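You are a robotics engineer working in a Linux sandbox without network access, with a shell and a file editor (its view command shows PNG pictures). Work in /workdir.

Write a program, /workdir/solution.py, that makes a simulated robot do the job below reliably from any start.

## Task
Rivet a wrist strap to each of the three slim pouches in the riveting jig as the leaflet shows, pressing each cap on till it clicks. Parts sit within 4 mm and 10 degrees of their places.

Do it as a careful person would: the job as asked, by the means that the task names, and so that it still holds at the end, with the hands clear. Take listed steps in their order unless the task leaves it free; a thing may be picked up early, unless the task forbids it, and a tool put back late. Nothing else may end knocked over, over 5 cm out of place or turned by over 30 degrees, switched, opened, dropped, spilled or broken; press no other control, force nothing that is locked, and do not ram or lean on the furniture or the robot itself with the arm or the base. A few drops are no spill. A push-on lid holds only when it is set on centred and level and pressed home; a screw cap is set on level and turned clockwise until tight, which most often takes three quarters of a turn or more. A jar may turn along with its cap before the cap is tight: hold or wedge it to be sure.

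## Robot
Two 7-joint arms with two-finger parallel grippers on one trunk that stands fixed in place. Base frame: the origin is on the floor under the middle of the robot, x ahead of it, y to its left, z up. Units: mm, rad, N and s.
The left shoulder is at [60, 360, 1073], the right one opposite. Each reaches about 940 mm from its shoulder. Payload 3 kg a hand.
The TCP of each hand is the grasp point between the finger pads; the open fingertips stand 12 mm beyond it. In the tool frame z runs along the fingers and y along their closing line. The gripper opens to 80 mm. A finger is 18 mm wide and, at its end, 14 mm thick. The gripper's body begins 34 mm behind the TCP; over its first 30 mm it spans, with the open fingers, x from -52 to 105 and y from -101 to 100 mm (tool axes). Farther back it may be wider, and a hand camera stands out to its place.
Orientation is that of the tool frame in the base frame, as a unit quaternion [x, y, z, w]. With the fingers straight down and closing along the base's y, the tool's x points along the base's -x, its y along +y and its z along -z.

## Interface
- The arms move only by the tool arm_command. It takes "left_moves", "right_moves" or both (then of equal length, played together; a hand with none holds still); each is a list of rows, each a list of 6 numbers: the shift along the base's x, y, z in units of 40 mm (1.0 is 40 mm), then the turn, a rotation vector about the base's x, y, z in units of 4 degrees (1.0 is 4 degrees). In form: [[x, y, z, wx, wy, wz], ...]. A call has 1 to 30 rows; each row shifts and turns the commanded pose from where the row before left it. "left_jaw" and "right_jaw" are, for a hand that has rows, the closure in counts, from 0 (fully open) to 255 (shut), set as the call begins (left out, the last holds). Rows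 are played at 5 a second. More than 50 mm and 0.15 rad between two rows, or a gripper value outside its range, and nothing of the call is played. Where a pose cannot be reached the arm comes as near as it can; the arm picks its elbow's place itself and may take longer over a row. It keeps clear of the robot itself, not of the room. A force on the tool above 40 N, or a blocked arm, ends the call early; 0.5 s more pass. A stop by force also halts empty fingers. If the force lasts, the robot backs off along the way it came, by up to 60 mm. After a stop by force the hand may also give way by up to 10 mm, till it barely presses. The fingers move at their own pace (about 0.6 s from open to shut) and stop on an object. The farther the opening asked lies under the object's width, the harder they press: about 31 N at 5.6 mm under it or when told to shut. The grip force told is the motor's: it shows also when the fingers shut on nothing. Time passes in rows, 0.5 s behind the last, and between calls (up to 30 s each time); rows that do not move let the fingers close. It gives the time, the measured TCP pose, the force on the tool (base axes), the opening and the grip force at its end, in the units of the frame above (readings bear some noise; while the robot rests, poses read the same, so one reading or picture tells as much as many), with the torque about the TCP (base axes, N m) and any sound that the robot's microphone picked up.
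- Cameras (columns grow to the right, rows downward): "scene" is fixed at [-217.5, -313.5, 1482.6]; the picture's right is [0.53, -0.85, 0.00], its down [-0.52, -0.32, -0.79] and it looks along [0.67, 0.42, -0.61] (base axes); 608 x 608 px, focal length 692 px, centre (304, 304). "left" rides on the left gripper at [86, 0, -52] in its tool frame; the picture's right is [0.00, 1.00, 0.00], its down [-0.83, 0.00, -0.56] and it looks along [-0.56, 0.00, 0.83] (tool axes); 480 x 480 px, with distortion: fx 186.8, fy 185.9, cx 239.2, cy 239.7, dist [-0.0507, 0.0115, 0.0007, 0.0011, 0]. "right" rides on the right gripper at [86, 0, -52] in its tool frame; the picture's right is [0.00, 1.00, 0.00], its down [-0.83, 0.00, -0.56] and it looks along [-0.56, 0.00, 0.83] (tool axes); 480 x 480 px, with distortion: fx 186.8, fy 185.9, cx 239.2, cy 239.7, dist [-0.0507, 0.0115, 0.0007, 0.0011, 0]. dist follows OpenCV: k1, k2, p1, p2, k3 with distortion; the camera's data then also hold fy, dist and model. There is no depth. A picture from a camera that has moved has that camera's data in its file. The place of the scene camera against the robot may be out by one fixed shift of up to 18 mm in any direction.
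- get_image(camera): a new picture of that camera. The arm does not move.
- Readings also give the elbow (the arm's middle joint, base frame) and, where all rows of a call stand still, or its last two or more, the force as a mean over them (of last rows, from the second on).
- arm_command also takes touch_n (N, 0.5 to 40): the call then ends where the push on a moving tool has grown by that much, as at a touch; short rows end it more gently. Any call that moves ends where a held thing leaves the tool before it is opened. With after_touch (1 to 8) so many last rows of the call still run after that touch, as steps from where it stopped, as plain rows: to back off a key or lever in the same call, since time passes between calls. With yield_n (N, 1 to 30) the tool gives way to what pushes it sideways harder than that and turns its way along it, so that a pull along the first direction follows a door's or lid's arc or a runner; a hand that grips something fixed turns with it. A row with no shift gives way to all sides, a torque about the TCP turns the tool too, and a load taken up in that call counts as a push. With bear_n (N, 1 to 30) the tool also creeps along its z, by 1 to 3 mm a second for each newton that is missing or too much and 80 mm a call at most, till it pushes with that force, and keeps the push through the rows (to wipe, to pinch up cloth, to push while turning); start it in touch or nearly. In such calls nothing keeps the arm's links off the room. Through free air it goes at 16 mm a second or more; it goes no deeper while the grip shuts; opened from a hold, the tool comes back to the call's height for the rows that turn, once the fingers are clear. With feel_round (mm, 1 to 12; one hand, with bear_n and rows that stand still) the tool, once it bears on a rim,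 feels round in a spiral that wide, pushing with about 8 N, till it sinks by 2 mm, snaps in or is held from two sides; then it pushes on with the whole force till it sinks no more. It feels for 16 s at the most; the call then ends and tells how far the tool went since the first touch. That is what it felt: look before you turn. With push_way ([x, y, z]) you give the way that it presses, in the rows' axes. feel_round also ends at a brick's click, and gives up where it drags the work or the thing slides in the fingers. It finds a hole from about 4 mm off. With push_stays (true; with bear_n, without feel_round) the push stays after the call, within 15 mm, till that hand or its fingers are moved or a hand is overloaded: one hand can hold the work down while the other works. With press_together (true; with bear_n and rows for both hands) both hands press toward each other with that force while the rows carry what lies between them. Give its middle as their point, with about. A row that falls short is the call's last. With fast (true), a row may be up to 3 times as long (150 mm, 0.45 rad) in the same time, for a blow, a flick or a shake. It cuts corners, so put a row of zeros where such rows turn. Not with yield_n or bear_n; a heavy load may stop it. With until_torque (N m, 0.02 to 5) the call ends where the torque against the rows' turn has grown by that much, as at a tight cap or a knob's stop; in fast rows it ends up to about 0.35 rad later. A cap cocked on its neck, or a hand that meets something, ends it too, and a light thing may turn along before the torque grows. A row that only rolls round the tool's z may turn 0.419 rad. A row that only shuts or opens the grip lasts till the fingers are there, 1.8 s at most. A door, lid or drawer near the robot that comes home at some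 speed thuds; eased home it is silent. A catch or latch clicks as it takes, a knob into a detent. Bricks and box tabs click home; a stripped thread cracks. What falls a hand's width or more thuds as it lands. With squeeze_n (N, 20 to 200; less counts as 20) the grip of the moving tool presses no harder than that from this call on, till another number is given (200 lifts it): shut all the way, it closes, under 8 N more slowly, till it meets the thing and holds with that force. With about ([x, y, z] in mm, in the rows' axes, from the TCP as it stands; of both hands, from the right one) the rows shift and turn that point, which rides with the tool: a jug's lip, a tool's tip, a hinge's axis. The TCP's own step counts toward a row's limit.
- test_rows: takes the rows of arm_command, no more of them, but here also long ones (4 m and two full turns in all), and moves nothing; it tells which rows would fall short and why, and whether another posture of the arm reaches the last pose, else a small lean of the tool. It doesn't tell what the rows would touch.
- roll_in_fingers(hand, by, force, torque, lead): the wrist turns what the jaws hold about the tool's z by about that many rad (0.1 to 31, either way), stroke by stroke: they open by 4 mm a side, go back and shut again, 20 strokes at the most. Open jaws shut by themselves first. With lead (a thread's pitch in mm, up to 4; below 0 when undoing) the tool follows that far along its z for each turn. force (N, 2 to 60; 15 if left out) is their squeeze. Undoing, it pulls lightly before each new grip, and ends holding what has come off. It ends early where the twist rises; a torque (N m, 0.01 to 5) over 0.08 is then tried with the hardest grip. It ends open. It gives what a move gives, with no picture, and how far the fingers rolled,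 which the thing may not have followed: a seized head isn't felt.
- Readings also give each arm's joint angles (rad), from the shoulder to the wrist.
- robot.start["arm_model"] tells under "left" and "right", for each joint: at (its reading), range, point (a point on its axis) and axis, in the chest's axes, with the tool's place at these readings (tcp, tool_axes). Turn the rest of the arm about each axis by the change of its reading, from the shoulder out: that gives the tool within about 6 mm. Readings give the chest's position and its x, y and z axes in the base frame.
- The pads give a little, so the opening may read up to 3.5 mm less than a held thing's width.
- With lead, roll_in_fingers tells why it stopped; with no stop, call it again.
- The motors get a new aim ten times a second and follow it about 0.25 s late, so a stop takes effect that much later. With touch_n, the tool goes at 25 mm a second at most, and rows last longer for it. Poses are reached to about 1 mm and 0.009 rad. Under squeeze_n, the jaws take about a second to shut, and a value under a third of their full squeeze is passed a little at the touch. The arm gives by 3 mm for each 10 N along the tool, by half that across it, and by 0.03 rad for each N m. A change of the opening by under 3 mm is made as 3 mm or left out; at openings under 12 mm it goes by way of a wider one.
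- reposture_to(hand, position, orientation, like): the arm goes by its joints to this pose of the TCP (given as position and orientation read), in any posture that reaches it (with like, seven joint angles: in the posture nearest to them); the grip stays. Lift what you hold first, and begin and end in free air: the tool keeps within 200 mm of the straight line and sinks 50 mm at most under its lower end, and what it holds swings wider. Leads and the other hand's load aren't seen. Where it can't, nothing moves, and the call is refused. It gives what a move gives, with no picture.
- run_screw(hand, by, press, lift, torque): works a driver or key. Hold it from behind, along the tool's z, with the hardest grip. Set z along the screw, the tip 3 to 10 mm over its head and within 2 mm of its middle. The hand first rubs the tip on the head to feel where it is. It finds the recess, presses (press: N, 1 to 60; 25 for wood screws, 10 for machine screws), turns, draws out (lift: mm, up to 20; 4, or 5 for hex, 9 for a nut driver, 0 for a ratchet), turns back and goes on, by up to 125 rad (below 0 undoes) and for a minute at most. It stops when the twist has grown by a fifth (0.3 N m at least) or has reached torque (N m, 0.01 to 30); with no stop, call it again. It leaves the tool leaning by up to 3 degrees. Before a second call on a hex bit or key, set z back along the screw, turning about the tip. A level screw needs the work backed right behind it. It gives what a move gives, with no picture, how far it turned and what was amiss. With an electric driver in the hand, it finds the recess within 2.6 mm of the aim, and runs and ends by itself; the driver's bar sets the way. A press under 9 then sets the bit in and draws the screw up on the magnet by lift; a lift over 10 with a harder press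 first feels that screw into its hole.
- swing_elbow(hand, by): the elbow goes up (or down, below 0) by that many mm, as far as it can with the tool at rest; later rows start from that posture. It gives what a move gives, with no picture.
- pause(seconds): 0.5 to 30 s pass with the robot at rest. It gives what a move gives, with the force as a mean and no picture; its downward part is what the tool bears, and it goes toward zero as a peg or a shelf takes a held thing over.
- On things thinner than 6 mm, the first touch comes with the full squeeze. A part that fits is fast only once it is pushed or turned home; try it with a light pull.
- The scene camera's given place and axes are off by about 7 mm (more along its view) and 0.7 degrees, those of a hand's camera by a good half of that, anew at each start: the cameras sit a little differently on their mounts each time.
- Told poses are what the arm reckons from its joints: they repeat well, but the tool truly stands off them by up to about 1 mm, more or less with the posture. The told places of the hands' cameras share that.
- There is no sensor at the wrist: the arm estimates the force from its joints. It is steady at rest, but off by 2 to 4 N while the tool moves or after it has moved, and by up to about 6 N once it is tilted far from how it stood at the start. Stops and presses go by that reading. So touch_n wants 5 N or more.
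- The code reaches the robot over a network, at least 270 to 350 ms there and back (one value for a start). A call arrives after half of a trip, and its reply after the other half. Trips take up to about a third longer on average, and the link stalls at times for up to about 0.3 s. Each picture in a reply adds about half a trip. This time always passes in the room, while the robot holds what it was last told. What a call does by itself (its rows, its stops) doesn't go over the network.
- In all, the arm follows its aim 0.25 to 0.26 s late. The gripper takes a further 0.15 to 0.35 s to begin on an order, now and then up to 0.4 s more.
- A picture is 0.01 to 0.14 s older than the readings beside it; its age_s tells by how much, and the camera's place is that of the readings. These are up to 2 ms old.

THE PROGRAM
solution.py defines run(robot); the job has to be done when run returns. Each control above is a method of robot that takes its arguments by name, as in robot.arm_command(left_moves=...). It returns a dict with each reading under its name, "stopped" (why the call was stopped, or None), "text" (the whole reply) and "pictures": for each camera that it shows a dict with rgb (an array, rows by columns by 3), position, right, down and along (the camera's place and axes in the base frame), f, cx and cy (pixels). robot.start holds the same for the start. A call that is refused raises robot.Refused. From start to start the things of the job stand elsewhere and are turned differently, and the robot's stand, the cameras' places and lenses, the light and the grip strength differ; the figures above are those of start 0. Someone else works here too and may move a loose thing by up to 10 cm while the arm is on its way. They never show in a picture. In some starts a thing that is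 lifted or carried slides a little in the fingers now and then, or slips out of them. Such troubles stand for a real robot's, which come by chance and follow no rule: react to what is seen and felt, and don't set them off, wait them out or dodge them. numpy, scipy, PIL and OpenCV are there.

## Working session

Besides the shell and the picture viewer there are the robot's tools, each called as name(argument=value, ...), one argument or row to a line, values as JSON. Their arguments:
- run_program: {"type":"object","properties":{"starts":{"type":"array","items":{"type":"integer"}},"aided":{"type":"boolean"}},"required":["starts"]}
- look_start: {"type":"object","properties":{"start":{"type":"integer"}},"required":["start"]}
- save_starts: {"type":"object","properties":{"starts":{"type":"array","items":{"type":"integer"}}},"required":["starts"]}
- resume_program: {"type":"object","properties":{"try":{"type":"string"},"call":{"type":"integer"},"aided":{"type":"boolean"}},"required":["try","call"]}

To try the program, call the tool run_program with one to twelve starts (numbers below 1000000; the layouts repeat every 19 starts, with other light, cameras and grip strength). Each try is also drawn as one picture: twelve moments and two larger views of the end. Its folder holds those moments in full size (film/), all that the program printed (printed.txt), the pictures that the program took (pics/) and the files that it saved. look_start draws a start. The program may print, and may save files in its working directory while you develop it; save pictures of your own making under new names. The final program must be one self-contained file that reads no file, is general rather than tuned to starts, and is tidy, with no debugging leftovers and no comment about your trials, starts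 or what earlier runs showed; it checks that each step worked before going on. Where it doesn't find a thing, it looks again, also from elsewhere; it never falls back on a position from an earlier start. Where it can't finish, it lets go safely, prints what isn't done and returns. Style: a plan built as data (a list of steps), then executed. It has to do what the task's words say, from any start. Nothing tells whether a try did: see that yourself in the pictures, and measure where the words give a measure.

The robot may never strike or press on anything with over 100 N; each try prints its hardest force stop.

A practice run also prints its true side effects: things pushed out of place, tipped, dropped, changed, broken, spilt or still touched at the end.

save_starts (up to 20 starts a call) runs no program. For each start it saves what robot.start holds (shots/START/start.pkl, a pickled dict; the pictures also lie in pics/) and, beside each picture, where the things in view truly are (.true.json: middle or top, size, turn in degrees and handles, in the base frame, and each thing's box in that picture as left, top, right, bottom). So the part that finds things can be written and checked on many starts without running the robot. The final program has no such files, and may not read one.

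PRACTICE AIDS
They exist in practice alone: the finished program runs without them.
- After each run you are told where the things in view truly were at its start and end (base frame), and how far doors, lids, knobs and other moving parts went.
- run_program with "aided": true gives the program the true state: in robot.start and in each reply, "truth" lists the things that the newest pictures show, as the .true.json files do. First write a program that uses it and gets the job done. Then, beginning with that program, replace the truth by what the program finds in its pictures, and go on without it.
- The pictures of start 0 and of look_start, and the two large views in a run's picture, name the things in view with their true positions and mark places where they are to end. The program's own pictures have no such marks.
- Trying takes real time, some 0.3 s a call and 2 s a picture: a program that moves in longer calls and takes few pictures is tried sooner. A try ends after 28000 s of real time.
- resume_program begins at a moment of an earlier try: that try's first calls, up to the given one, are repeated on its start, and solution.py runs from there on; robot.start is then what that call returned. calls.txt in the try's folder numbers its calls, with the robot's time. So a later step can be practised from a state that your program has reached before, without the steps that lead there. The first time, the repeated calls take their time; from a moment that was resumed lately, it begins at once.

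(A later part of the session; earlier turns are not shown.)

```bash
cd /workdir && cat src/f_finding.py
```

```text
# ---------------------------------------------------------------- finding things

STEEL_TINT = (-0.01, -0.055)


def tints(view):
    """Logarithms of red and blue against green, with the gripper's grey body as neutral."""
    logs = np.log(view.smooth + 4)
    tint = np.dstack([logs[..., 0] - logs[..., 1], logs[..., 2] - logs[..., 1]])
    return tint - np.median(tint[-25:].reshape(-1, 2), axis=0)


def redness(view):
    """How much redder than the green table top each pixel is."""
    red = tints(view)[..., 0]
    return red - np.percentile(red[view.hidden == 0], 15)


def darkness(view, width):
    """Logarithm of how much darker each pixel is than what surrounds things of this many pixels."""
    green = np.log(cv2.GaussianBlur(view.rgb[..., 1], (0, 0), 1.0) + 4)
    return cv2.morphologyEx(green, cv2.MORPH_BLACKHAT, np.ones((width, width), np.uint8))


def lightness(view):
    """Logarithm of each pixel's brightness against the picture's usual one."""
    logs = np.log(view.smooth[..., 1] + 4)
    return soft(logs - np.median(logs[view.hidden == 0]), -1, 1)


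def pouch_colour(view):
    """Dark, and neither as green as the table nor as brown as the jig."""
    return np.min([soft(darkness(view, 121), 0.2, 0.6), soft(redness(view), 0.03, 0.1), soft(tints(view)[..., 1], -0.065, 0.015)], axis=0)


def shine(view):
    """How much each pixel looks like steel: grey without being dark, or a small glint; more so at an edge."""
    grey = soft(np.linalg.norm(tints(view) - STEEL_TINT, axis=-1), 0.12, 0.04)
    logs = np.log(view.smooth + 4)
    glint = logs[..., 1] - np.log(cv2.medianBlur(view.smooth[..., 1].astype(np.uint8), 21) + 4.0)
    edge = np.hypot(cv2.Sobel(logs, -1, 1, 0), cv2.Sobel(logs, -1, 0, 1)).max(-1)
    return np.minimum(np.maximum(grey, soft(glint, 0.1, 0.4)), soft(darkness(view, 41), 0.75, 0.45)) + np.tanh(edge / 0.32)


def gleam(view):
    """How much a white highlight close by stands out."""
    white = cv2.GaussianBlur(view.rgb.min(-1), (0, 0), 1.0)
    around = np.maximum(cv2.medianBlur(white.astype(np.uint8), 21), np.median(white[view.hidden == 0]))
    return soft(cv2.dilate(np.log((white + 4) / (around + 4.0)), np.ones((7, 7), np.uint8)), 0.05, 0.5)


def soft(values, low, high):
    """From -1 at `low` to 1 at `high`."""
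    return np.clip(2 * (values - low) / (high - low) - 1, -1, 1).astype(np.float32)


class Chart:
    """A level grid of cells, onto which pictures are laid as if seen from straight above."""

    def __init__(self, base, xs, ys, z, cell):
        self.cell = cell
        xs, ys = np.arange(*xs, cell), np.arange(*ys, cell)
        self.points = apply(base, np.stack([*np.meshgrid(xs, ys, indexing='ij'), np.full((len(xs), len(ys)), z)], -1))
        self.yaw = yaw_of(base)

    def lay(self, view, image, jig=None):
        """The image's value at each cell, and how finely the picture shows the cell (0: not at all)."""
        seen = apply(inverse(view.camera), self.points)
        uv = view.pixels(seen)
        shown = view.shows(uv) & (np.hypot(seen[..., 0], seen[..., 1]) < 2 * seen[..., 2])
        if jig is not None:
            shown &= ~behind_leaflet(view.camera[:3, 3], self.points, jig)
        reach = np.linalg.norm(seen, axis=-1)
        return sample(image, uv), shown * (view.camera[2, 3] - self.points[..., 2]) * (200 / reach) ** 3 / 200

    def merge(self, views, feature, jig=None, doubt=1e-3, unseen=0):
        laid = [self.lay(view, feature(view), jig) for view in views] + [(np.full(self.points.shape[:2], unseen), doubt)]
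        return (sum(value * weight for value, weight in laid) / sum(weight for _, weight in laid)).astype(np.float32)

    def kernel(self, patches, yaw):
        """Patches are (low corner, high corner, value); later ones cover earlier ones."""
        half = int(max(np.hypot(*np.abs([low, high]).max(0)) for low, high, _ in patches) / self.cell) + 1
        steps = np.arange(-half, half + 1) * self.cell
        local = np.stack(np.meshgrid(steps, steps, indexing='ij'), -1) @ turn(0, 0, yaw)[:2, :2]
        kernel = np.zeros(local.shape[:2], np.float32)
        for low, high, value in patches:
            kernel[((local >= low) & (local <= high)).all(-1)] = value
        for sign in (1, -1):
            kernel[kernel * sign > 0] /= 2 * max(abs(kernel[kernel * sign > 0].sum()), 1)
        return kernel

    def match(self, values, patches, yaws):
        """For each cell the best agreement (up to 1) with a pattern centred there, and its yaw."""
        stack = np.stack([cv2.filter2D(values, -1, self.kernel(patches, yaw), borderType=cv2.BORDER_CONSTANT) for yaw in yaws])
        return stack.max(0), np.asarray(yaws)[stack.argmax(0)]

    def peaks(self, score, least, spacing, yaws=None):
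        """The best places in falling order."""
        score, found = score.copy(), []
        while score.max() > least and len(found) < 12:
            cell = np.unravel_index(score.argmax(), score.shape)
            place = self.points[cell]
            found.append(Found(level(*place, self.yaw + (0 if yaws is None else yaws[cell])), float(score[cell])))
            score[np.linalg.norm(self.points - place, axis=-1) < spacing] = -np.inf
        return found


def behind_leaflet(eye, points, jig):
    local = inverse(jig @ LEAFLET)
    eye, points = apply(local, eye), apply(local, points)
    share = eye[0] / np.minimum(eye[0] - points[..., 0], -1e-6)
    crossing = eye[1] + share * (points[..., 1] - eye[1])
    return (points[..., 0] > -5) & (np.minimum(np.abs(crossing), np.abs(points[..., 1]) - 3) < LEAFLET_HALF + 5)


def spot_jig(view):
    chart = Chart(np.eye(4), (150, 1000), (-550, 850), TABLE_ABOUT + PLATE[2], 3.0)
    x, y, _ = PLATE
    patches = [((-x - 25, -y - 15), (x - 10, y + 15), -1), ((-x, -y), (x, y), 1)]
    score, yaws = chart.match(chart.merge([view], lambda v: soft(redness(v), 0.05, 0.17)), patches, span(-15, 15, 3))
    return [Found(found.frame @ level(0, 0, -PLATE[2]), found.support) for found in chart.peaks(score, 0.55, 200, yaws)]


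def locate_board(views, jig):
    """The frame of the board that holds the tabs and caps, or None."""
    chart = Chart(jig, (-300, 300), (-650, -100), BOARD[2], 2.5)
    x, y, _ = BOARD
    patches = [((-x - 12, -y - 12), (x + 12, y + 12), -1), ((-x, -y), (x, y), 1)]
    patches += [((TAB_X - 12, row - 9), (TAB_X + 9, row + 9), -1) for row in BOARD_ROWS]
    values = chart.merge(views, lambda v: soft(redness(v), 0.12, 0.24), jig)
    score, yaws = chart.match(values, patches, span(-60, 60, 3))
    for top, _ in chart.peaks(score, 0.5, 200, yaws):
        return locate(views, board_shape, top @ level(0, 0, -BOARD[2]), (3, 3, FIXED, FIXED, FIXED, 2), 0, (5, 4, 3, 2, 1.5)).frame
    return None


def spot_bars(views, room, height, half_width, gap=0):
    """Frames under the middles of dark things as long as a pouch; which end has the flap is left open."""
    chart = Chart(room.jig, *TABLE_TOP, height, 2.5)
    half = np.array([(POUCH_HIGH[0] - POUCH_LOW[0]) / 2 - gap, half_width])
    patches = [(-half - gap - 10, half + gap + 10, -1), (-half - gap, half + gap, 0), (-half, half, 1)]
    score, yaws = chart.match(chart.merge(views, pouch_colour, room.jig, unseen=-0.5), patches, span(-90, 86, 4))
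    return [Found(found.frame @ level(0, 0, -height), found.support) for found in chart.peaks(score, 0.45, 45, yaws)]


def new_to(room, views):
    """The views with the known pouches and the tabs left out."""
    known = [piece for part in room.parts if part.kind in ('pouch', 'tab') for piece in part.solid]
    return [view.without(known) for view in views]


def spot_pouches(views, room):
    """Those that lie beside a known pouch show best without it, those that lie on it only with it."""
    spots = [spot_bars(these, room, 16, (POUCH_HIGH[1] - POUCH_LOW[1]) / 2) for these in (new_to(room, views), views)]
    return ranked(spots[0] + [b for b in spots[1] if all(apart(a.frame[:3, 3], b.frame[:3, 3]) > 10 for a in spots[0])])


def spot_standing(views, room):
    """Pouches that stand on a long edge."""
    return spot_bars(new_to(room, views), room, 35, 8, 14)


def tabs_near(view, views, base, reach):
    """Tabs whose bright stud on its dark band shows in one picture within reach of a frame; all the pictures give their height."""
    def rear_shape(eye):
        outline = lying_tab_shape(eye)
        return outline[outline[:, 0] < -12]

    chart = Chart(base, (-reach - 50, reach + 50), (-reach - 50, reach + 50), 0, 1.5)
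    patches = [((x - half, -2.6), (x + half, 2.6), sign) for x, half, sign in ((0, 2.6, 1), (-9.5, 3.5, -1), (9.5, 3.5, -1), (42.5, 3.5, -1))]
    score, yaws = chart.match(chart.merge([view], lightness), patches, span(0, 350, 10))
    score[np.linalg.norm(chart.points - base[:3, 3], axis=-1) > reach] = 0
    for stud, _ in chart.peaks(score, 0.25, 14, yaws)[:3]:
        ray = stud[:3, 3] - view.camera[:3, 3]
        near_views = best_views(views, stud[:3, 3], 3) or [view]
        for pitch in (0, 14, -14):
            guesses = (stud @ level(0, 0, 0, yaw + end) @ frame(axes=turn(0, pitch, 0)) @ level(-TAB_STUD, 0, -5.3)
                       for yaw in span(-15, 15, 3) for end in (0, 180))
            guess = ranked(best_shift(near_views, rear_shape, guess, span(-18, 30, 2)[:, None] * ray / ray[2]) for guess in guesses)[0]
            found = locate(near_views, lying_tab_shape, guess.frame, (1.5, 1.5, 3, 8, 8, 3), 0, (4, 3, 2, 1.5, 1.5))
            yield Found(found.frame, found.support - 0.03 * (pitch != 0))


def spot_tabs(views, room):
    """Frames at the studs of tabs that are not known yet."""
    known = [piece for part in room.parts if part.kind != 'pouch' for piece in part.solid[:2]]
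    spots = []
    for found in ranked(found for view in views for found in tabs_near(view.without(known), views, level(*view.camera[:2, 3], room.table + 20), 180)):
        stud = level(*apply(found.frame, (TAB_STUD, 0, 0)))
        if found.support > 0.25 and all(apart(stud[:3, 3], spot.frame[:3, 3]) > 12 for spot in spots):
            spots.append(Found(stud, found.support))
    return spots


def spot_steel(views, room, feature=shine):
    """Places where something small and steely lies that is not a known thing."""
    chart = Chart(room.jig, (-215, 225), TABLE_TOP[1], 0.0, 1.5)
    chart.points[..., 2] = room.floor(chart.points) + 4
    views = [view.without(room.fixtures()) for view in views]
    values = chart.merge(views, feature, room.jig, 0.02, -1)
    middle = chart.match(values, [((-4.6, -4.6), (4.6, 4.6), 1)], [0])[0]
    around = np.sort([chart.match(values, [((8.5, -4), (14, 4), 1)], [yaw])[0] for yaw in span(0, 330, 30)], axis=0)
    return [Found(found.frame @ level(0, 0, -4), found.support) for found in chart.peaks(middle - around[-3:].mean(0), 0.2, 14)]


def spot_posts(views, room):
    """Also in the anvils, where one may have fallen."""
    anvils = [room.anvil(station) for station in range(len(ANVIL_YS))]
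    filled = [anvil for anvil in anvils if {cup_is_empty(view, anvil) for view in best_views(views, anvil[:3, 3], 3)} == {False}]
    return [Found(anvil @ level(0, 0, CUP_FLOOR - ANVIL_TOP), 1.0) for anvil in filled] + spot_steel(views, room)


def spot_caps(views, room):
    return spot_steel(views, room, lambda view: 0.5 * shine(view) + 1.5 * gleam(view))


def resting_post(place, lean, azimuth):
    """Frame of a post with its middle over a place on the floor and its stem leaning toward an azimuth."""
    axes = turn(0, 0, azimuth) @ turn(0, lean, 0)
    lowest = apply(frame(axes=axes), turned(PROFILES['post']))[:, 2].min()
    return frame(place - axes[:, 2] * (4, 4, 0) - (0, 0, lowest), axes)


def best_views(views, place, count):
    """The views that show a place from nearest by."""
    ring = place + 9 * circle((0, 0, 0.5), 1, ANY, 6)[:, :3]
    clear = [view for view in views if view.shows(view.project(ring)).all() and apply(inverse(view.camera), place)[2] > 20]
    return sorted(clear, key=lambda view: np.linalg.norm(view.camera[:3, 3] - place))[:count]


def highlight(views, place, radius, rank):
    """How white the brightest spots round a place are, against the pictures' usual brightness."""
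    def whiteness(view):
        pixels = view.pixels(apply(inverse(view.camera), place) + disc)
        return np.percentile(sample(view.smooth, pixels[None]).min(-1), rank) / np.median(view.smooth[view.hidden == 0, 1])

    disc = np.vstack([circle((0, 0, 0), ring, ANY, 4 * radius)[:, :3] for ring in span(1, radius, 1)])
    return np.median([whiteness(view) for view in views])


def posed_posts(views, guess, shape, lean, spread, reach):
    """The best fits of a post with this lean within reach of a place on the floor, each with its outline's score."""
    shifts = grid(span(-reach, reach, 1), span(-reach, reach, 1), [0])
    starts = ranked(best_shift(views, shape, resting_post(guess[:3, 3], lean, azimuth), shifts) for azimuth in span(0, 345 * (lean > 0), 15))
    return [(*locate(views, shape, start, spread, 0, (2, 1.5, 1.5)), score) for start, score in starts[:3]]


def settle_post(views, guess):
    """How a post near this place on the floor lies, or else stands or leans. It is never dark, and glints if it leans."""
    fits = posed_posts(views, guess, lying_post_shape, 109, (0.5, 1.5, 1.5, 10, FIXED, FIXED), 9)
    lying = ranked(Found(place, (support + score) / 2 + 0.03) for place, support, score in fits)[0]
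    if lying.support > 0.5:
        return lying
    fits = posed_posts(views, guess, post_shape, 0, FLAT, 6)
    fits += [posed for posed in posed_posts(views, guess, post_shape, 40, (1.5, 1.5, 1.5, 10, 10, FIXED), 6) if lean_of(posed[0]) > 25]
    place, support, _ = max(fits, key=lambda posed: posed[1] + posed[2] - 0.22 * (lean_of(posed[0]) > 25))
    glint = highlight(views, apply(place, (0, 0, 4)), 8, 97)
    return Found(place, support + (0.15 * soft(glint, 1.0, 1.25) - 0.08 if lean_of(place) > 25 else -0.1 * (glint < 0.8)))


def shading(view, place, inner, outer):
    """The brightness on some circles round a place, as a share of that on others."""
    def brightness(radii):
        points = np.vstack([circle((0, 0, 0), radius, ANY, 16)[:, :3] for radius in radii])
        return np.median(sample(view.smooth, view.project(apply(place, points))[None]))
    return brightness(inner) / max(brightness(outer), 1)


def cup_is_empty(view, anvil):
    """An empty cup is darker than the anvil's top round it; a post's head is not."""
    return shading(view, anvil, (3.2, 4.0, 4.8), (7.5, 8.8)) < 0.83


def settle_pouch(views, guess):
    """How a pouch lies whose middle is near this frame: on its back or its face, flat or aslant, or
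    else farther along its length, where its sides look the same. Its height and lean take two pictures."""
    def starts(rolls):
        return [guess @ level(0, 0, centre[2], yaw) @ frame(axes=turn(roll, 0, 0)) @ frame(-centre) for roll in rolls for yaw in (0, 180)]

    def settle(start, reach):
        shifts = grid(span(-reach, reach, 1.5), span(-reach, reach, 1.5), span(-12, 2.75 * reach, 3) if free else [0])
        start = best_shift(views, pouch_shape, start, shifts).frame
        whole = locate(views, pouch_shape, start, (3, 3, 3, 3, 4, 4) if free else FLAT_TURNING, 0, (5, 4, 3, 2, 1.5, 1.5))
        flap = locate(views, flap_shape, whole.frame, (0.5, 0.5, FIXED, FIXED, FIXED, 0.5), 0, (1.5,))
        return Found(flap.frame, flap.support - 0.04 * (lean_of(flap.frame) > 12))

    free, centre, results = len(views) > 1, np.array([*POUCH_MIDDLE, POUCH_HIGH[2] / 2]), []
    for rolls in ((0, 180), (20, -20), (160, -160))[:3 if free else 1]:
        results += [settle(start, 12) for start in starts(rolls)]
        if ranked(results)[0].support < 0.7:
            results.append(settle(ranked(results)[0].frame, 6))
        if ranked(results)[0].support >= 0.7:
            return ranked(results)[0]
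    lengthwise = grid(span(-102, 102, 1.5), span(-12, 12, 1.5), [0]) @ guess[:3, :3].T
    slid = (settle(best_shift(views, pouch_shape, start, lengthwise).frame, 6) for start in starts((0, 180)))
    return ranked(results + [found for found in slid if found.support >= 0.62])[0]


def settle_tab(views, guess):
    """How a tab lies whose stud is near this frame."""
    return ranked([Found(guess, 0.0), *(found for view in views for found in tabs_near(view, views, guess @ level(0, 0, 5), 20))])[0]


def settle_cap(views, guess):
    """How a cap near this place on the floor lies: on its dome if its dark hole shows from above,
    else upright, unless it fits clearly better on its side, where less of its outline shows."""
    free = len(views) > 1
    shifts = grid(span(-6, 6, 1), span(-6, 6, 1), span(-10, 12, 2) if free else [0])
    upright, upturned = (locate(views, shape, best_shift(views, shape, start, shifts).frame, (1.5, 1.5, 1.5, lean, lean, FIXED) if free else FLAT)
                         for shape, start, lean in ((dome_shape, guess, 3), (underside_shape, guess @ frame((0, 0, CAP_TOP), turn(180, 0, 0)), 5)))
    if upturned.support > 0.58 and min(shading(view, upturned.frame, (0.6, 1.2), (3.6, 4.4, 5.2)) for view in views) < 0.7:
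        return upturned
    results, shifts = [upright], grid(span(-3, 3, 1), span(-3, 3, 1), span(-3, 3, 1.5))
    guesses = (frame(apply(upright.frame, (0, 0, 4)), turn(0, 0, azimuth) @ turn(0, 95, 0)) @ level(0, 0, -3.3) for azimuth in span(0, 340, 20))
    for posed, _ in ranked(best_shift(views, toppled_cap_shape, guess, shifts) for guess in guesses)[:3 * free]:
        found = locate(views, toppled_cap_shape, posed, (1.5, 1.5, 1.5, 15, 15, FIXED), 0, (2, 2, 1.5, 1.5))
        results.append(Found(found.frame, found.support - 0.05))
    place, support = ranked(Found(place, support * (highlight(views, apply(place, (0, 0, 3.5)), 4, 90) > 1.13)) for place, support in results)[0]
    return Found(place, support * (1.2 if lean_of(place) > 50 else 1))
```

```bash
cd /workdir && cat src/h_job.py
```

```text
# ---------------------------------------------------------------- the work

PARKED = (330.0, 560.0, 1000.0)
OVERVIEWS = ((380, 165), (380, 400), (380, -80))
CALIBRATION_VIEWS = (((-85, 0, 200), 0, 0), ((-60, 30, 120), -30, 15), ((-110, -30, 110), 30, 0))
LEFT_VIEWS = ((-110, 260, 280), (-110, 460, 280))
RIGHT_VIEWS = ((-190, -60, 170), (-180, -240, 170), (-180, -410, 170), (0, -410, 170), (0, -260, 170))
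BOARD_VIEWS = ((-140, 70, 200), (-140, -70, 200), (-20, 0, 200))
LIKELY = {'post': 0.4, 'pouch': 0.55, 'tab': 0.4, 'cap': 0.4}
SWEEPS = 3
FIRM = 6.5
PROBES = np.array([turn(0, 0, 137.5 * k) @ (0.5 * math.sqrt(k), 0, 0) for k in range(10)])
GLINT_SHIFT = np.array([0.4, 0.2])

Fitting = namedtuple('Fitting', 'seat lookout swoop shape spread doubt least edge snug stride rounds rise seen play')
Fitting.__doc__ = """How a part goes into the jig, where its `seat` is this high over the table. It is held at
`lookout` from there, which it comes down to from `swoop` higher, and measured by its `shape`, with this `spread`,
this `doubt` of its height and at `least` this support. Off centre it lands on an `edge` this high over the seat;
within `snug` it is in. `stride` scales the probes, of which there are so many `rounds`. The open fingers
`rise`; then it must be `seen` with this support within `play` of its place."""
FITTINGS = {
    'post': Fitting(CUP_FLOOR, (0, 0, 23), 0, lambda eye, opening: head_shape(eye), FLAT, 1.0, 0.3,
                    2.5, 1.5, 1.6, 3, 25, 0.35, 1.5),
    'pouch': Fitting(PLATE[2], (17, 0, 29), 0, gripped_flap_shape, (2, 1, 0.7, FIXED, 1, 1.5), 0.01, 0.55,
                     12.5, 3.0, 1.0, 1, 30, 0.35, 2.5),
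    'tab': Fitting(PLATE[2] + FLAP_TOP, (0, -20, 22), 18, lambda eye, opening: tab_shape(eye), (1, 1, FIXED, FIXED, 4, 2), 0.4, 0.35,
                   8.7, 2.5, 1.0, 3, 25, 0.2, 2.5),
    'cap': Fitting(CAP_RESTING, (4, 0, 18), 0, lambda eye, opening: gripped_cap_shape(eye), FLAT, 0.5, 0.5,
                   2.8, 1.2, 1.0, 3, 16, 0.6, 2.0),
}


def in_place(name, found, place):
    square = name in ('post', 'cap') or abs(yaw_of(inverse(place) @ found)) < 6
    return square and lean_of(found) < 8 and apart(found[:3, 3], place[:3, 3]) < FITTINGS[name].play


def around(name):
    """Places of the camera, from a spot on the table, for seeing a part that lies near it."""
    return np.array([(x, y, 260 if name == 'pouch' else 170) for x, y in ((-110, 60), (-110, -60), (-10, -60), (-10, 60))], float)


def parked(hand):
    return np.array([PARKED[0], PARKED[1] * hand.side, PARKED[2], 0, 0])


class Job:
    """The steps of the plan and what they share. `done` holds the results of the steps so far."""

    def __init__(self, robot):
        self.left, self.right = self.hands = Hand(robot, 'left'), Hand(robot, 'right')
        self.active, self.room = None, None
        self.done, self.clicks_before = {}, {}
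        self.lost, self.unsure, self.fallen, self.sweeps = [], [], set(), Counter()

    @property
    def clicks(self):
        return self.left.clicks + self.right.clicks

    # ------------------------------------------------------------ moving

    def park(self, hand):
        goal = parked(hand)
        if self.room:
            self.follow(hand, self.room.route(hand, goal, hand.opening, hand.load, hand.part))
        else:
            x, y, z, yaw, tilt = hand.pose
            hand.go((min(x, 380), y, max(z, PARKED[2]), yaw, tilt), goal)
        self.active = None

    def follow(self, hand, way, opening=None):
        """Go along a way; slowly, and minding any touch, where it runs close to the leaflet or the wall."""
        for goal in way:
            poses = np.linspace(hand.pose, goal, 2 + int(apart(hand.pose, goal) / 20))
            gaps = self.room.gaps(hand, poses, hand.opening, hand.load, only_tall=True)
            for tight, run in itertools.groupby(zip(np.minimum(gaps[:-1], gaps[1:]) < 16, poses[1:]), lambda piece: piece[0]):
                options = {'step': 5, 'touch_n': 10} if tight else {'step': 20 if hand.part else 45}
                hand.go(list(run)[-1][1], opening=opening, **options)

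    def travel(self, hand, goal, opening=None):
        """Go to a pose, with the other hand out of the way. An arm that has wound itself up is unwound."""
        if self.active not in (None, hand):
            self.park(self.active)
        for last in (False, True):
            if hand.twisted:
                self.park(hand)
                hand.untwist()
            self.active = hand
            try:
                return self.follow(hand, self.room.route(hand, goal, max(hand.opening, opening or 0), hand.load, hand.part), opening)
            except Trouble:
                if last or hand.dropped or not hand.twisted:
                    raise

    def hands_for(self, place):
        """Both hands, the handier one first."""
        return sorted(self.hands, key=lambda hand: apart(hand.shoulder, place) - 120 * (hand is self.active))

    def able(self, station):
        """The hands that can work at a station."""
        return [hand for hand in self.hands if reach_margin(hand, np.r_[apply(self.room.anvil(station), (70, 0, 0)), 0, 0]) > 25]

    # ------------------------------------------------------------ looking

    def find_jig(self):
        for hand in self.hands:
            self.park(hand)
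        for x, y in OVERVIEWS:
            self.left.go((x, y, PARKED[2], 0, 0))
            view = self.left.look()
            view.mount = NOMINAL_MOUNT @ nudge(locate_fingers(view).x)
            for found in spot_jig(view):
                self.room, self.active = Room(found.frame), self.left
                return
        raise Trouble('the jig is not in sight')

    def calibrate_camera(self, name):
        """The left hand also fixes the jig's place; the right one is then made to agree with it."""
        hand, views = getattr(self, name), []
        for (x, y, z), yaw, tilt in CALIBRATION_VIEWS:
            pose = camera_pose(apply(self.room.jig, (x, y * hand.side - 70 * (hand is self.right), z)), yaw * hand.side, tilt)
            pose[:2] += unit(hand.shoulder[:2] - pose[:2]) * max(0, 10 - reach_margin(hand, pose))
            views += self.glance(hand, pose, OPEN)
        if len(views) < 2:
            raise Trouble(f'the {name} camera does not get near the jig')
        found = calibrate(hand, views, self.room.jig)
        note('calibrated', name, found.frame[:3, 3], found.support)
        if found.support < 0.45:
            raise Trouble(f'the {name} camera does not make out the jig')
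        if hand is self.left:
            self.room.jig = found.frame
        else:
            shift = self.room.jig[:3, 3] - found.frame[:3, 3]
            hand.offset, hand.bias = hand.offset + shift, hand.bias + shift

    def glance(self, hand, pose, opening):
        """A list with the picture from a pose; it is empty if the hand does not get there."""
        try:
            self.travel(hand, pose, opening)
        except Trouble as trouble:
            note('glance', trouble)
            return []
        return [hand.look()]

    def look_over(self, places):
        """Pictures from above these places, or from as near to them as a hand gets."""
        views = []
        for place in places:
            for back, hand in itertools.product((0, 40, 80, 120, 160), self.hands_for(place)):
                pose = camera_pose(place - (back, 0, 0), 0)
                if self.room.allows(hand, pose, OPEN, tall=25):
                    views += self.glance(hand, pose, OPEN)
                    break
        return views

    def look_closely(self, place, height, backs, count):
        """Up to so many pictures of a place, each from another side."""
        for hand in self.hands_for(place):
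            poses, rays = [], []
            for back, yaw in itertools.product(backs, (0, 45, -45, 90, -90, 20, -20)):
                ray = turn(0, 0, yaw) @ (-back, 0, height)
                pose = camera_pose(place + ray, yaw)
                if len(poses) < count and all(unit(ray) @ other < 0.9 for other in rays) \
                        and not behind_leaflet(place + ray, place, self.room.jig) and self.room.allows(hand, pose, 30, low=8):
                    poses.append(pose)
                    rays.append(unit(ray))
            if poses:
                break
        return [view for pose in poses for view in self.glance(hand, pose, 30)]

    def examine(self, name, guess, views=(), least=None, part=None):
        """The frame of a part whose mark is near a guess, or None if there is none. Where the given
        pictures leave a doubt, closer ones are taken. A pouch that was moved between them seems to float."""
        def settle(these):
            starts = self.room.floors_near(guess) if name == 'post' and len(these) > 1 else [guess]
            return ranked(kind.settle(these, start) for start in starts)[0] if these else Found(guess, 0)

        kind, views = KINDS[name], best_views(views, guess[:3, 3], 3)
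        if len(views) > 1 and name == 'post':
            found = settle(views)
            if found.support > 0.6 and lean_of(found.frame) < 1:
                return found.frame
        closer = self.look_closely(guess[:3, 3], kind.height, kind.backs, kind.views)
        found = settle(closer + views[:2] * (len(closer) == 1))
        note('examined', name, guess[:3, 3], '->', found.frame[:3, 3], round(yaw_of(found.frame)), round(lean_of(found.frame)), found.support)
        possible = name != 'pouch' or found.support > 0.7 or self.room.bears(placed(found.frame, SOLIDS[name]), part)
        return found.frame if possible and found.support >= (least or kind.least) else None

    def missing(self, name):
        return max(0, len(ANVIL_YS) - sum(part.kind == name and not part.doubted for part in self.room.parts))

    def gather(self, name, views):
        """Examine what looks like a part of this kind in the pictures, till none is missing."""
        def is_new(mark):
            return all(apart(mark, footprint(part)[:3, 3]) > 11 for part in self.room.parts if part.kind == name)

        for guess, _ in KINDS[name].spot(views, self.room)[:self.missing(name) + 6]:
            place = self.examine(name, guess, views) if self.missing(name) and is_new(guess[:3, 3]) else None
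            if place is not None and is_new(apply(place, KINDS[name].mark)):
                self.room.parts.append(Part(name, place))
                lay(self.room, self.room.parts[-1], place)

    def find_pouches(self):
        self.gather('pouch', self.look_over(apply(self.room.jig, LEFT_VIEWS)))

    def find_small_parts(self):
        room = self.room
        views = self.look_over(apply(room.jig, RIGHT_VIEWS))
        room.board = locate_board(views, room.jig)
        if room.board is None:
            raise Trouble('the board is not in sight')
        for y in BOARD_ROWS:
            room.parts += [Part('tab', room.board @ level(TAB_X, y, TAB_Z)), Part('cap', room.board @ level(CAP_X, y, CAP_Z))]
        self.gather('post', views)

    def follow_board(self):
        """Find the board anew. If it has moved, so has all that lies on it; tells whether it has."""
        room = self.room
        board = locate_board(self.look_over(room.board[:3, 3] + np.array(BOARD_VIEWS)), room.jig)
        note('board', board is not None and (board - room.board)[:3, 3])
        if board is None or apart(board[:3, 3], room.board[:3, 3]) < 3 and abs(yaw_of(board) - yaw_of(room.board)) < 2:
            return False
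        for part in filter(room.on_board, room.parts):
            part.frame = board @ inverse(room.board) @ part.frame
        room.board = board
        return True

    def scan(self, name, places):
        """Look for a missing part from these places. A pouch may first have to be pushed over."""
        views = self.look_over(places)
        self.gather(name, views)
        for place, _ in spot_standing(views, self.room)[:1] if name == 'pouch' and self.missing(name) else ():
            choice = choose_sweep(self.room, self.hands_for(place[:3, 3]), place)
            note('sweep', place[:3, 3], yaw_of(place), choice and choice[1:])
            if choice:
                hand, start, end = choice
                self.travel(hand, raised(start, 30), 0)
                hand.move(start, end, raised(end, 30), step=5, touch_n=8)
                self.gather(name, self.look_over(place[:3, 3] + around(name)))

    def search(self, name, last=None):
        """Look for a part that is missing: round where it last was, then all over the table."""
        if self.missing(name) and last is not None:
            self.scan(name, np.r_[last[:2], self.room.table] + around(name))
        if self.missing(name) and self.sweeps[name] < SWEEPS:
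            self.sweeps[name] += 1
            self.scan(name, apply(self.room.jig, [(x, y, around(name)[0, 2]) for y in span(560, -400, -160) for x in (-180, 0)]))

    def lose(self, part):
        self.room.parts.remove(part)
        self.lost.append(part)

    def find_again(self, part, least=None):
        """Take a closer look at where a part should be. Tells whether it is there."""
        place = self.examine(part.kind, footprint(part), least=least, part=part)
        if place is None:
            self.lose(part)
        else:
            lay(self.room, part, place)
        return place is not None

    # ------------------------------------------------------------ handling

    def pick(self, part, hand, grip):
        """Look at the part once more from above the grip, then take it and lift it."""
        room, kind, before = self.room, KINDS[part.kind], part.frame
        hover = room.way_out(hand, grip.pose, grip.opening, (), part)[-1]
        views = self.glance(hand, hover, grip.opening)
        if not views:
            part.spend(hand, grip.pose)
            raise Trouble(f'the hand does not get over the {part.kind}')
        upright = lean_of(part.frame) < 10
        found = locate(views, kind.shape, part.frame, kind.spread if upright else (0.7, 0.7, 0.7, FIXED, FIXED, FIXED), 4 * upright)
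        if found.support >= LIKELY[part.kind]:
            part.frame = found.frame
        elif room.on_board(part) and self.follow_board():
            raise Trouble('the board has been moved')
        elif self.find_again(part) and apart(part.position, before[:3, 3]) < 3 and part.frame[:3, 2] @ before[:3, 2] > 0.97:
            part.frame = frame(part.position, before[:3, :3]) if part.kind in ('post', 'cap') else part.frame
            self.travel(hand, hover, grip.opening)
        else:
            raise Trouble(f'a {part.kind} was no longer where it had been')
        change = part.frame @ inverse(before)
        pose = np.r_[apply(change, grip.pose[:3])[:2], grip.pose[2], grip.pose[3] + yaw_of(change), grip.pose[4]]
        way = room.way_out(hand, pose, grip.opening, (), part)
        part.spend(hand, pose)
        if not way:
            raise Trouble(f'no room round the {part.kind}')
        hand.move(*way[::-1], step=5, touch_n=8)
        if hand.short_of(pose) > 2.5:
            raise Trouble(f'the fingers met something beside the {part.kind}')
        if not pose[4] and pose[2] - FINGERTIP < room.floor(pose[:3], part) + 1.5:
            hand.move(raised(pose, -3), step=1, touch_n=5)
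        hand.set_jaws(0 if part.kind == 'post' else grip.width - FIRM, 4)
        if abs(hand.opening - grip.width) > 2 + 0.03 * grip.width and not (grip.grade and max(2, grip.width - 4.5) < hand.opening < grip.width + 10):
            hand.set_jaws(grip.opening)
            self.follow(hand, way[1:])
            self.find_again(part)
            raise Trouble(f'the fingers did not get the {part.kind}')
        hand.take(part, grip, kind.centre)
        part.spent, part.doubted = [], False
        self.follow(hand, (room.way_out(hand, hand.pose, hand.opening, hand.load, part) or way)[1:])

    def release(self, hand, place, rise=25):
        """Open the fingers and draw them up from the part, which should now lie at this place."""
        part = hand.give_up()
        part.frame = place
        hand.set_jaws(hand.grip.opening + 2)
        hand.go(withdrawn(hand.pose, rise), step=8)
        return part

    def set_down(self, hand, able):
        """Put what the hand holds on a free spot and see how it came to lie. What falls over is looked for anew."""
        pose, rest = choose_rest(self.room, hand, self.hands_for(hand.pose), able)
        hand.part.spent.append((hand, pose))
        self.travel(hand, raised(pose, 25))
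        hand.move(raised(pose, -6), step=1.5, touch_n=6)
        part = self.release(hand, rest)
        if is_flipping(pose):
            self.lose(part)
        else:
            self.find_again(part)

    def slide(self, part, hand, pose, shift):
        """Press on a part with the shut fingers and draw it along."""
        part.spent.append((hand, pose))
        self.travel(hand, raised(pose, 10), 0)
        hand.set_jaws(0)
        hand.move(raised(pose, -8), step=1.5, touch_n=5)
        hand.move(hand.pose + shift, step=3, bear_n=7)
        hand.go(raised(hand.pose, 20), step=8)
        part.frame = frame(shift[:3]) @ part.frame
        self.find_again(part)

    def loose(self, name, station, doubted=False):
        """The loose parts of a kind, the nearest to a station first; if some lie on the jig, only these."""
        parts = [part for part in self.room.parts if (part.kind, part.state, part.doubted) == (name, 'loose', doubted)]
        in_the_way = [part for part in parts if (np.abs(apply(inverse(self.room.jig), part.position)[:2]) < PLATE[:2]).all()]
        return sorted(in_the_way or parts, key=lambda part: apart(part.position, self.room.anvil(station)[:3, 3]))

    def choose(self, parts, station):
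        """The part that is easiest to get for a station, with its hand and grip; else None."""
        for limit, part in itertools.product((5, 15, math.inf), parts):
            choice = choose_grip(self.room, part, self.hands_for(part.position), self.able(station), limit, part.spent)
            if choice:
                return (part, *choice)
        return None

    def make_room(self, part, station):
        """Slide a part that cannot be taken where it lies, or else doubt it. The board would slide along with it."""
        slides = part.kind != 'post' and len(part.spent) < 3 and not self.room.on_board(part)
        choice = slides and choose_slide(self.room, part, self.hands_for(part.position), self.able(station))
        note('slide', part.kind, part.position, choice and choice[1:])
        if choice:
            self.slide(part, *choice)
        else:
            part.doubted = True

    def fetch(self, name, station):
        """Get a part of this kind into a hand, gripped as the jig needs it."""
        for _ in range(8):
            self.recover()
            if not self.loose(name, station):
                self.search(name)
            parts = self.loose(name, station)
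            choice = self.choose(parts or self.loose(name, station, True), station)
            if choice:
                part, hand, grip = choice
                note('grip', name, part.position, hand.name, grip)
                self.pick(part, hand, grip)
                if grip.grade == 0:
                    return hand
                self.set_down(hand, self.able(station))
            elif parts:
                self.make_room(parts[0], station)
            else:
                break
        raise Trouble(f'no {name} can be got at')

    def undo(self, name, station):
        """Note that a part has to be fitted anew."""
        part = self.done.pop((name, station))
        part.state = 'loose'
        self.unsure.append(part)

    def recover(self):
        """Clear up after trouble: put down what is still in the fingers and look for what is gone."""
        for hand in self.hands:
            if hand.dropped:
                self.fallen.add(hand.part.kind)
                self.lose(hand.give_up())
            elif hand.part:
                self.set_down(hand, self.hands)
        while self.unsure:
            self.find_again(self.unsure.pop())
        while self.lost:
            part = self.lost.pop()
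            self.search(part.kind, footprint(part)[:3, 3])

    # ------------------------------------------------------------ assembling

    def over(self, hand, place):
        """The pose that brings the held part's origin to a place, square to the jig."""
        twist = wrap(yaw_of(hand.tool @ hand.held) - hand.pose[3]) if hand.part.kind in ('pouch', 'tab') else 0
        return pose_at(place, hand.held[:3, 3], yaw_of(self.room.jig) - twist)

    def remeasure(self, hand, view, fitting, height_known):
        """Find in a picture how the part sits in the fingers. The picture gives only the line on
        which it lies; unless its height is known, take the point nearest to where it was thought to be."""
        guess = view.tool @ hand.held
        found = locate([view], lambda eye: fitting.shape(eye, view.opening), guess, fitting.spread, 3)
        if found.support < fitting.least:
            raise Trouble(f'the {hand.part.kind} does not sit in the fingers as it should')
        ray = found.frame[:3, 3] - view.camera[:3, 3]
        weighted = ray / np.square((0.5, 0.5, 0.01 if height_known else fitting.doubt))
        found.frame[:3, 3] -= ray * (weighted @ (found.frame - guess)[:3, 3]) / (weighted @ ray)
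        hand.held = inverse(view.tool) @ found.frame

    def check_pouch(self, hand, place):
        """A pouch that has slid in the fingers would poke the leaflet, so it is first looked at short of its place."""
        self.travel(hand, self.over(hand, place - (30, 0, 0)))
        view, fitting = hand.look(), FITTINGS['pouch']
        if locate([view], lambda eye: fitting.shape(eye, view.opening), view.tool @ hand.held, fitting.spread, 3).support < 0.4:
            raise Trouble('the pouch has slid in the fingers')

    def height_over(self, hand, place):
        """How far the held part, where the fingers have it, is above this height."""
        height = hand.pose[2] - inverse(hand.held)[2, 3] - place[2]
        note('height', hand.part.kind, round(height, 1), 'off', apply(hand.tool, hand.held[:3, 3])[:2] - place[:2], hand.name)
        return height

    def thread(self, hand, seat, fitting):
        """Lower the held part to its seat; where it lands on an edge, try again close by. Tells whether
        it came down. If not, the touches have shown how high it sits in the fingers."""
        edge, heights = fitting.edge, []
        hand.go(self.over(hand, seat + (0, 0, edge + 8)), step=8)
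        for probe in PROBES * fitting.stride:
            hand.go(self.over(hand, seat + probe + (0, 0, max([edge, *heights]) + 3)), step=2)
            hand.move(self.over(hand, seat + probe - (0, 0, 3)), step=1.2, touch_n=5)
            height = self.height_over(hand, seat)
            if fitting.snug <= height < edge - 4:
                hand.move(raised(hand.pose, -edge / 2), step=1, touch_n=7)
                height = self.height_over(hand, seat)
            if height < fitting.snug:
                return True
            heights.append(height)
            hand.go(raised(hand.pose, max(edge, *heights) + 3 - height), step=5)
        hand.go(raised(hand.pose, 8), step=5)
        hand.held[2, 3] += (np.median(heights) - edge) * (fitting.rounds > 1)
        return False

    def confirm(self, part, place):
        """Take a closer look at a part that should lie at this place in the jig."""
        part.state = 'loose'
        if not (self.find_again(part, FITTINGS[part.kind].seen) and in_place(part.kind, part.frame, place)):
            raise Trouble(f'the {part.kind} does not lie in its place')
        part.state = 'fitted'
        return part

    def leave(self, hand, place, fitting):
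        """Let go of the held part and make sure that it lies in its place."""
        part = self.release(hand, place, fitting.rise)
        found = locate([hand.look()], KINDS[part.kind].shape, place, KINDS[part.kind].spread)
        part.state = 'fitted'
        return part if found.support >= fitting.seen and in_place(part.kind, found.frame, place) else self.confirm(part, place)

    def sight(self, view, name, station):
        """Where in a picture a station takes this part: the anvil's cup, or else the post."""
        anvil = self.room.anvil(station)
        if name == 'post':
            return locate([view], anvil_shape, anvil, FLAT, 3).frame[:2, 3]
        post = self.done['post', station].frame
        if name != 'pouch':
            low = PLATE[2] + FLAP_TOP + TAB_THICK * (name == 'cap') - CUP_FLOOR
            found = locate([view], lambda eye: stem_shape(eye, low), post, (0.6, 0.6, FIXED, FIXED, FIXED, FIXED), 0, (2.5, 1.5, 1.5))
        elif cup_is_empty(view, anvil):
            self.undo('post', station)
            raise Trouble('the post is no longer in its anvil')
        else:
            found = locate([view], post_shape, post, FLAT)
        return found.frame[:2, 3] + GLINT_SHIFT

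    def fit_part(self, name, station):
        """Fetch a part, measure it in the fingers and against the station, lower it there and leave it.
        A pouch that has fallen may have knocked another one off its post."""
        if name == 'tab' and 'pouch' in self.fallen:
            pouch = self.done.pop(('pouch', station))
            self.done['pouch', station] = self.confirm(pouch, pouch.frame)
        hand, fitting = self.fetch(name, station), FITTINGS[name]
        seat = np.r_[self.room.anvil(station)[:2, 3], self.room.table + fitting.seat]
        self.clicks_before[station] = self.clicks
        if name == 'pouch':
            self.check_pouch(hand, seat + fitting.lookout)
        for count in range(fitting.rounds):
            self.travel(hand, self.over(hand, seat + fitting.lookout + (0, 0, fitting.swoop)))
            if fitting.swoop:
                hand.go(self.over(hand, seat + fitting.lookout), step=10)
            view = hand.look()
            seat[:2] = self.sight(view, name, station)
            self.remeasure(hand, view, fitting, count > 0)
            if self.thread(hand, seat, fitting):
                return self.leave(hand, level(*seat, yaw_of(self.room.jig)), fitting)
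        raise Trouble(f'the {name} does not go into its place')

    def press_cap(self, station):
        cap = self.done['cap', station]
        hand = [hand for hand in self.hands_for(cap.position) if hand in self.able(station)][0]
        top = pose_at(cap.position + (0, 0, CAP_TOP), (0, 0, FINGERTIP), yaw_of(self.room.jig))
        self.travel(hand, raised(top, 7), 0)
        hand.set_jaws(0)
        hand.move(raised(top, -4), step=1, touch_n=5)
        note('press touch', hand.pose[2] - self.room.table)
        pushed = 0.0
        while self.clicks == self.clicks_before[station] and pushed < 24 and hand.reading('force')[2] < 32:
            hand.send([(0, 0, -1.5 / 40, 0, 0, 0), STILL])
            pushed += 1.5
        note('pressed', self.clicks - self.clicks_before[station], pushed, hand.reading('force'))
        hand.send([(0, 0, (pushed + 16) / 160, 0, 0, 0)] * 4)
        if self.clicks == self.clicks_before[station]:
            self.undo('cap', station)
            raise Trouble('the cap did not click')

    def clear_hands(self):
        if self.active:
            self.park(self.active)
```

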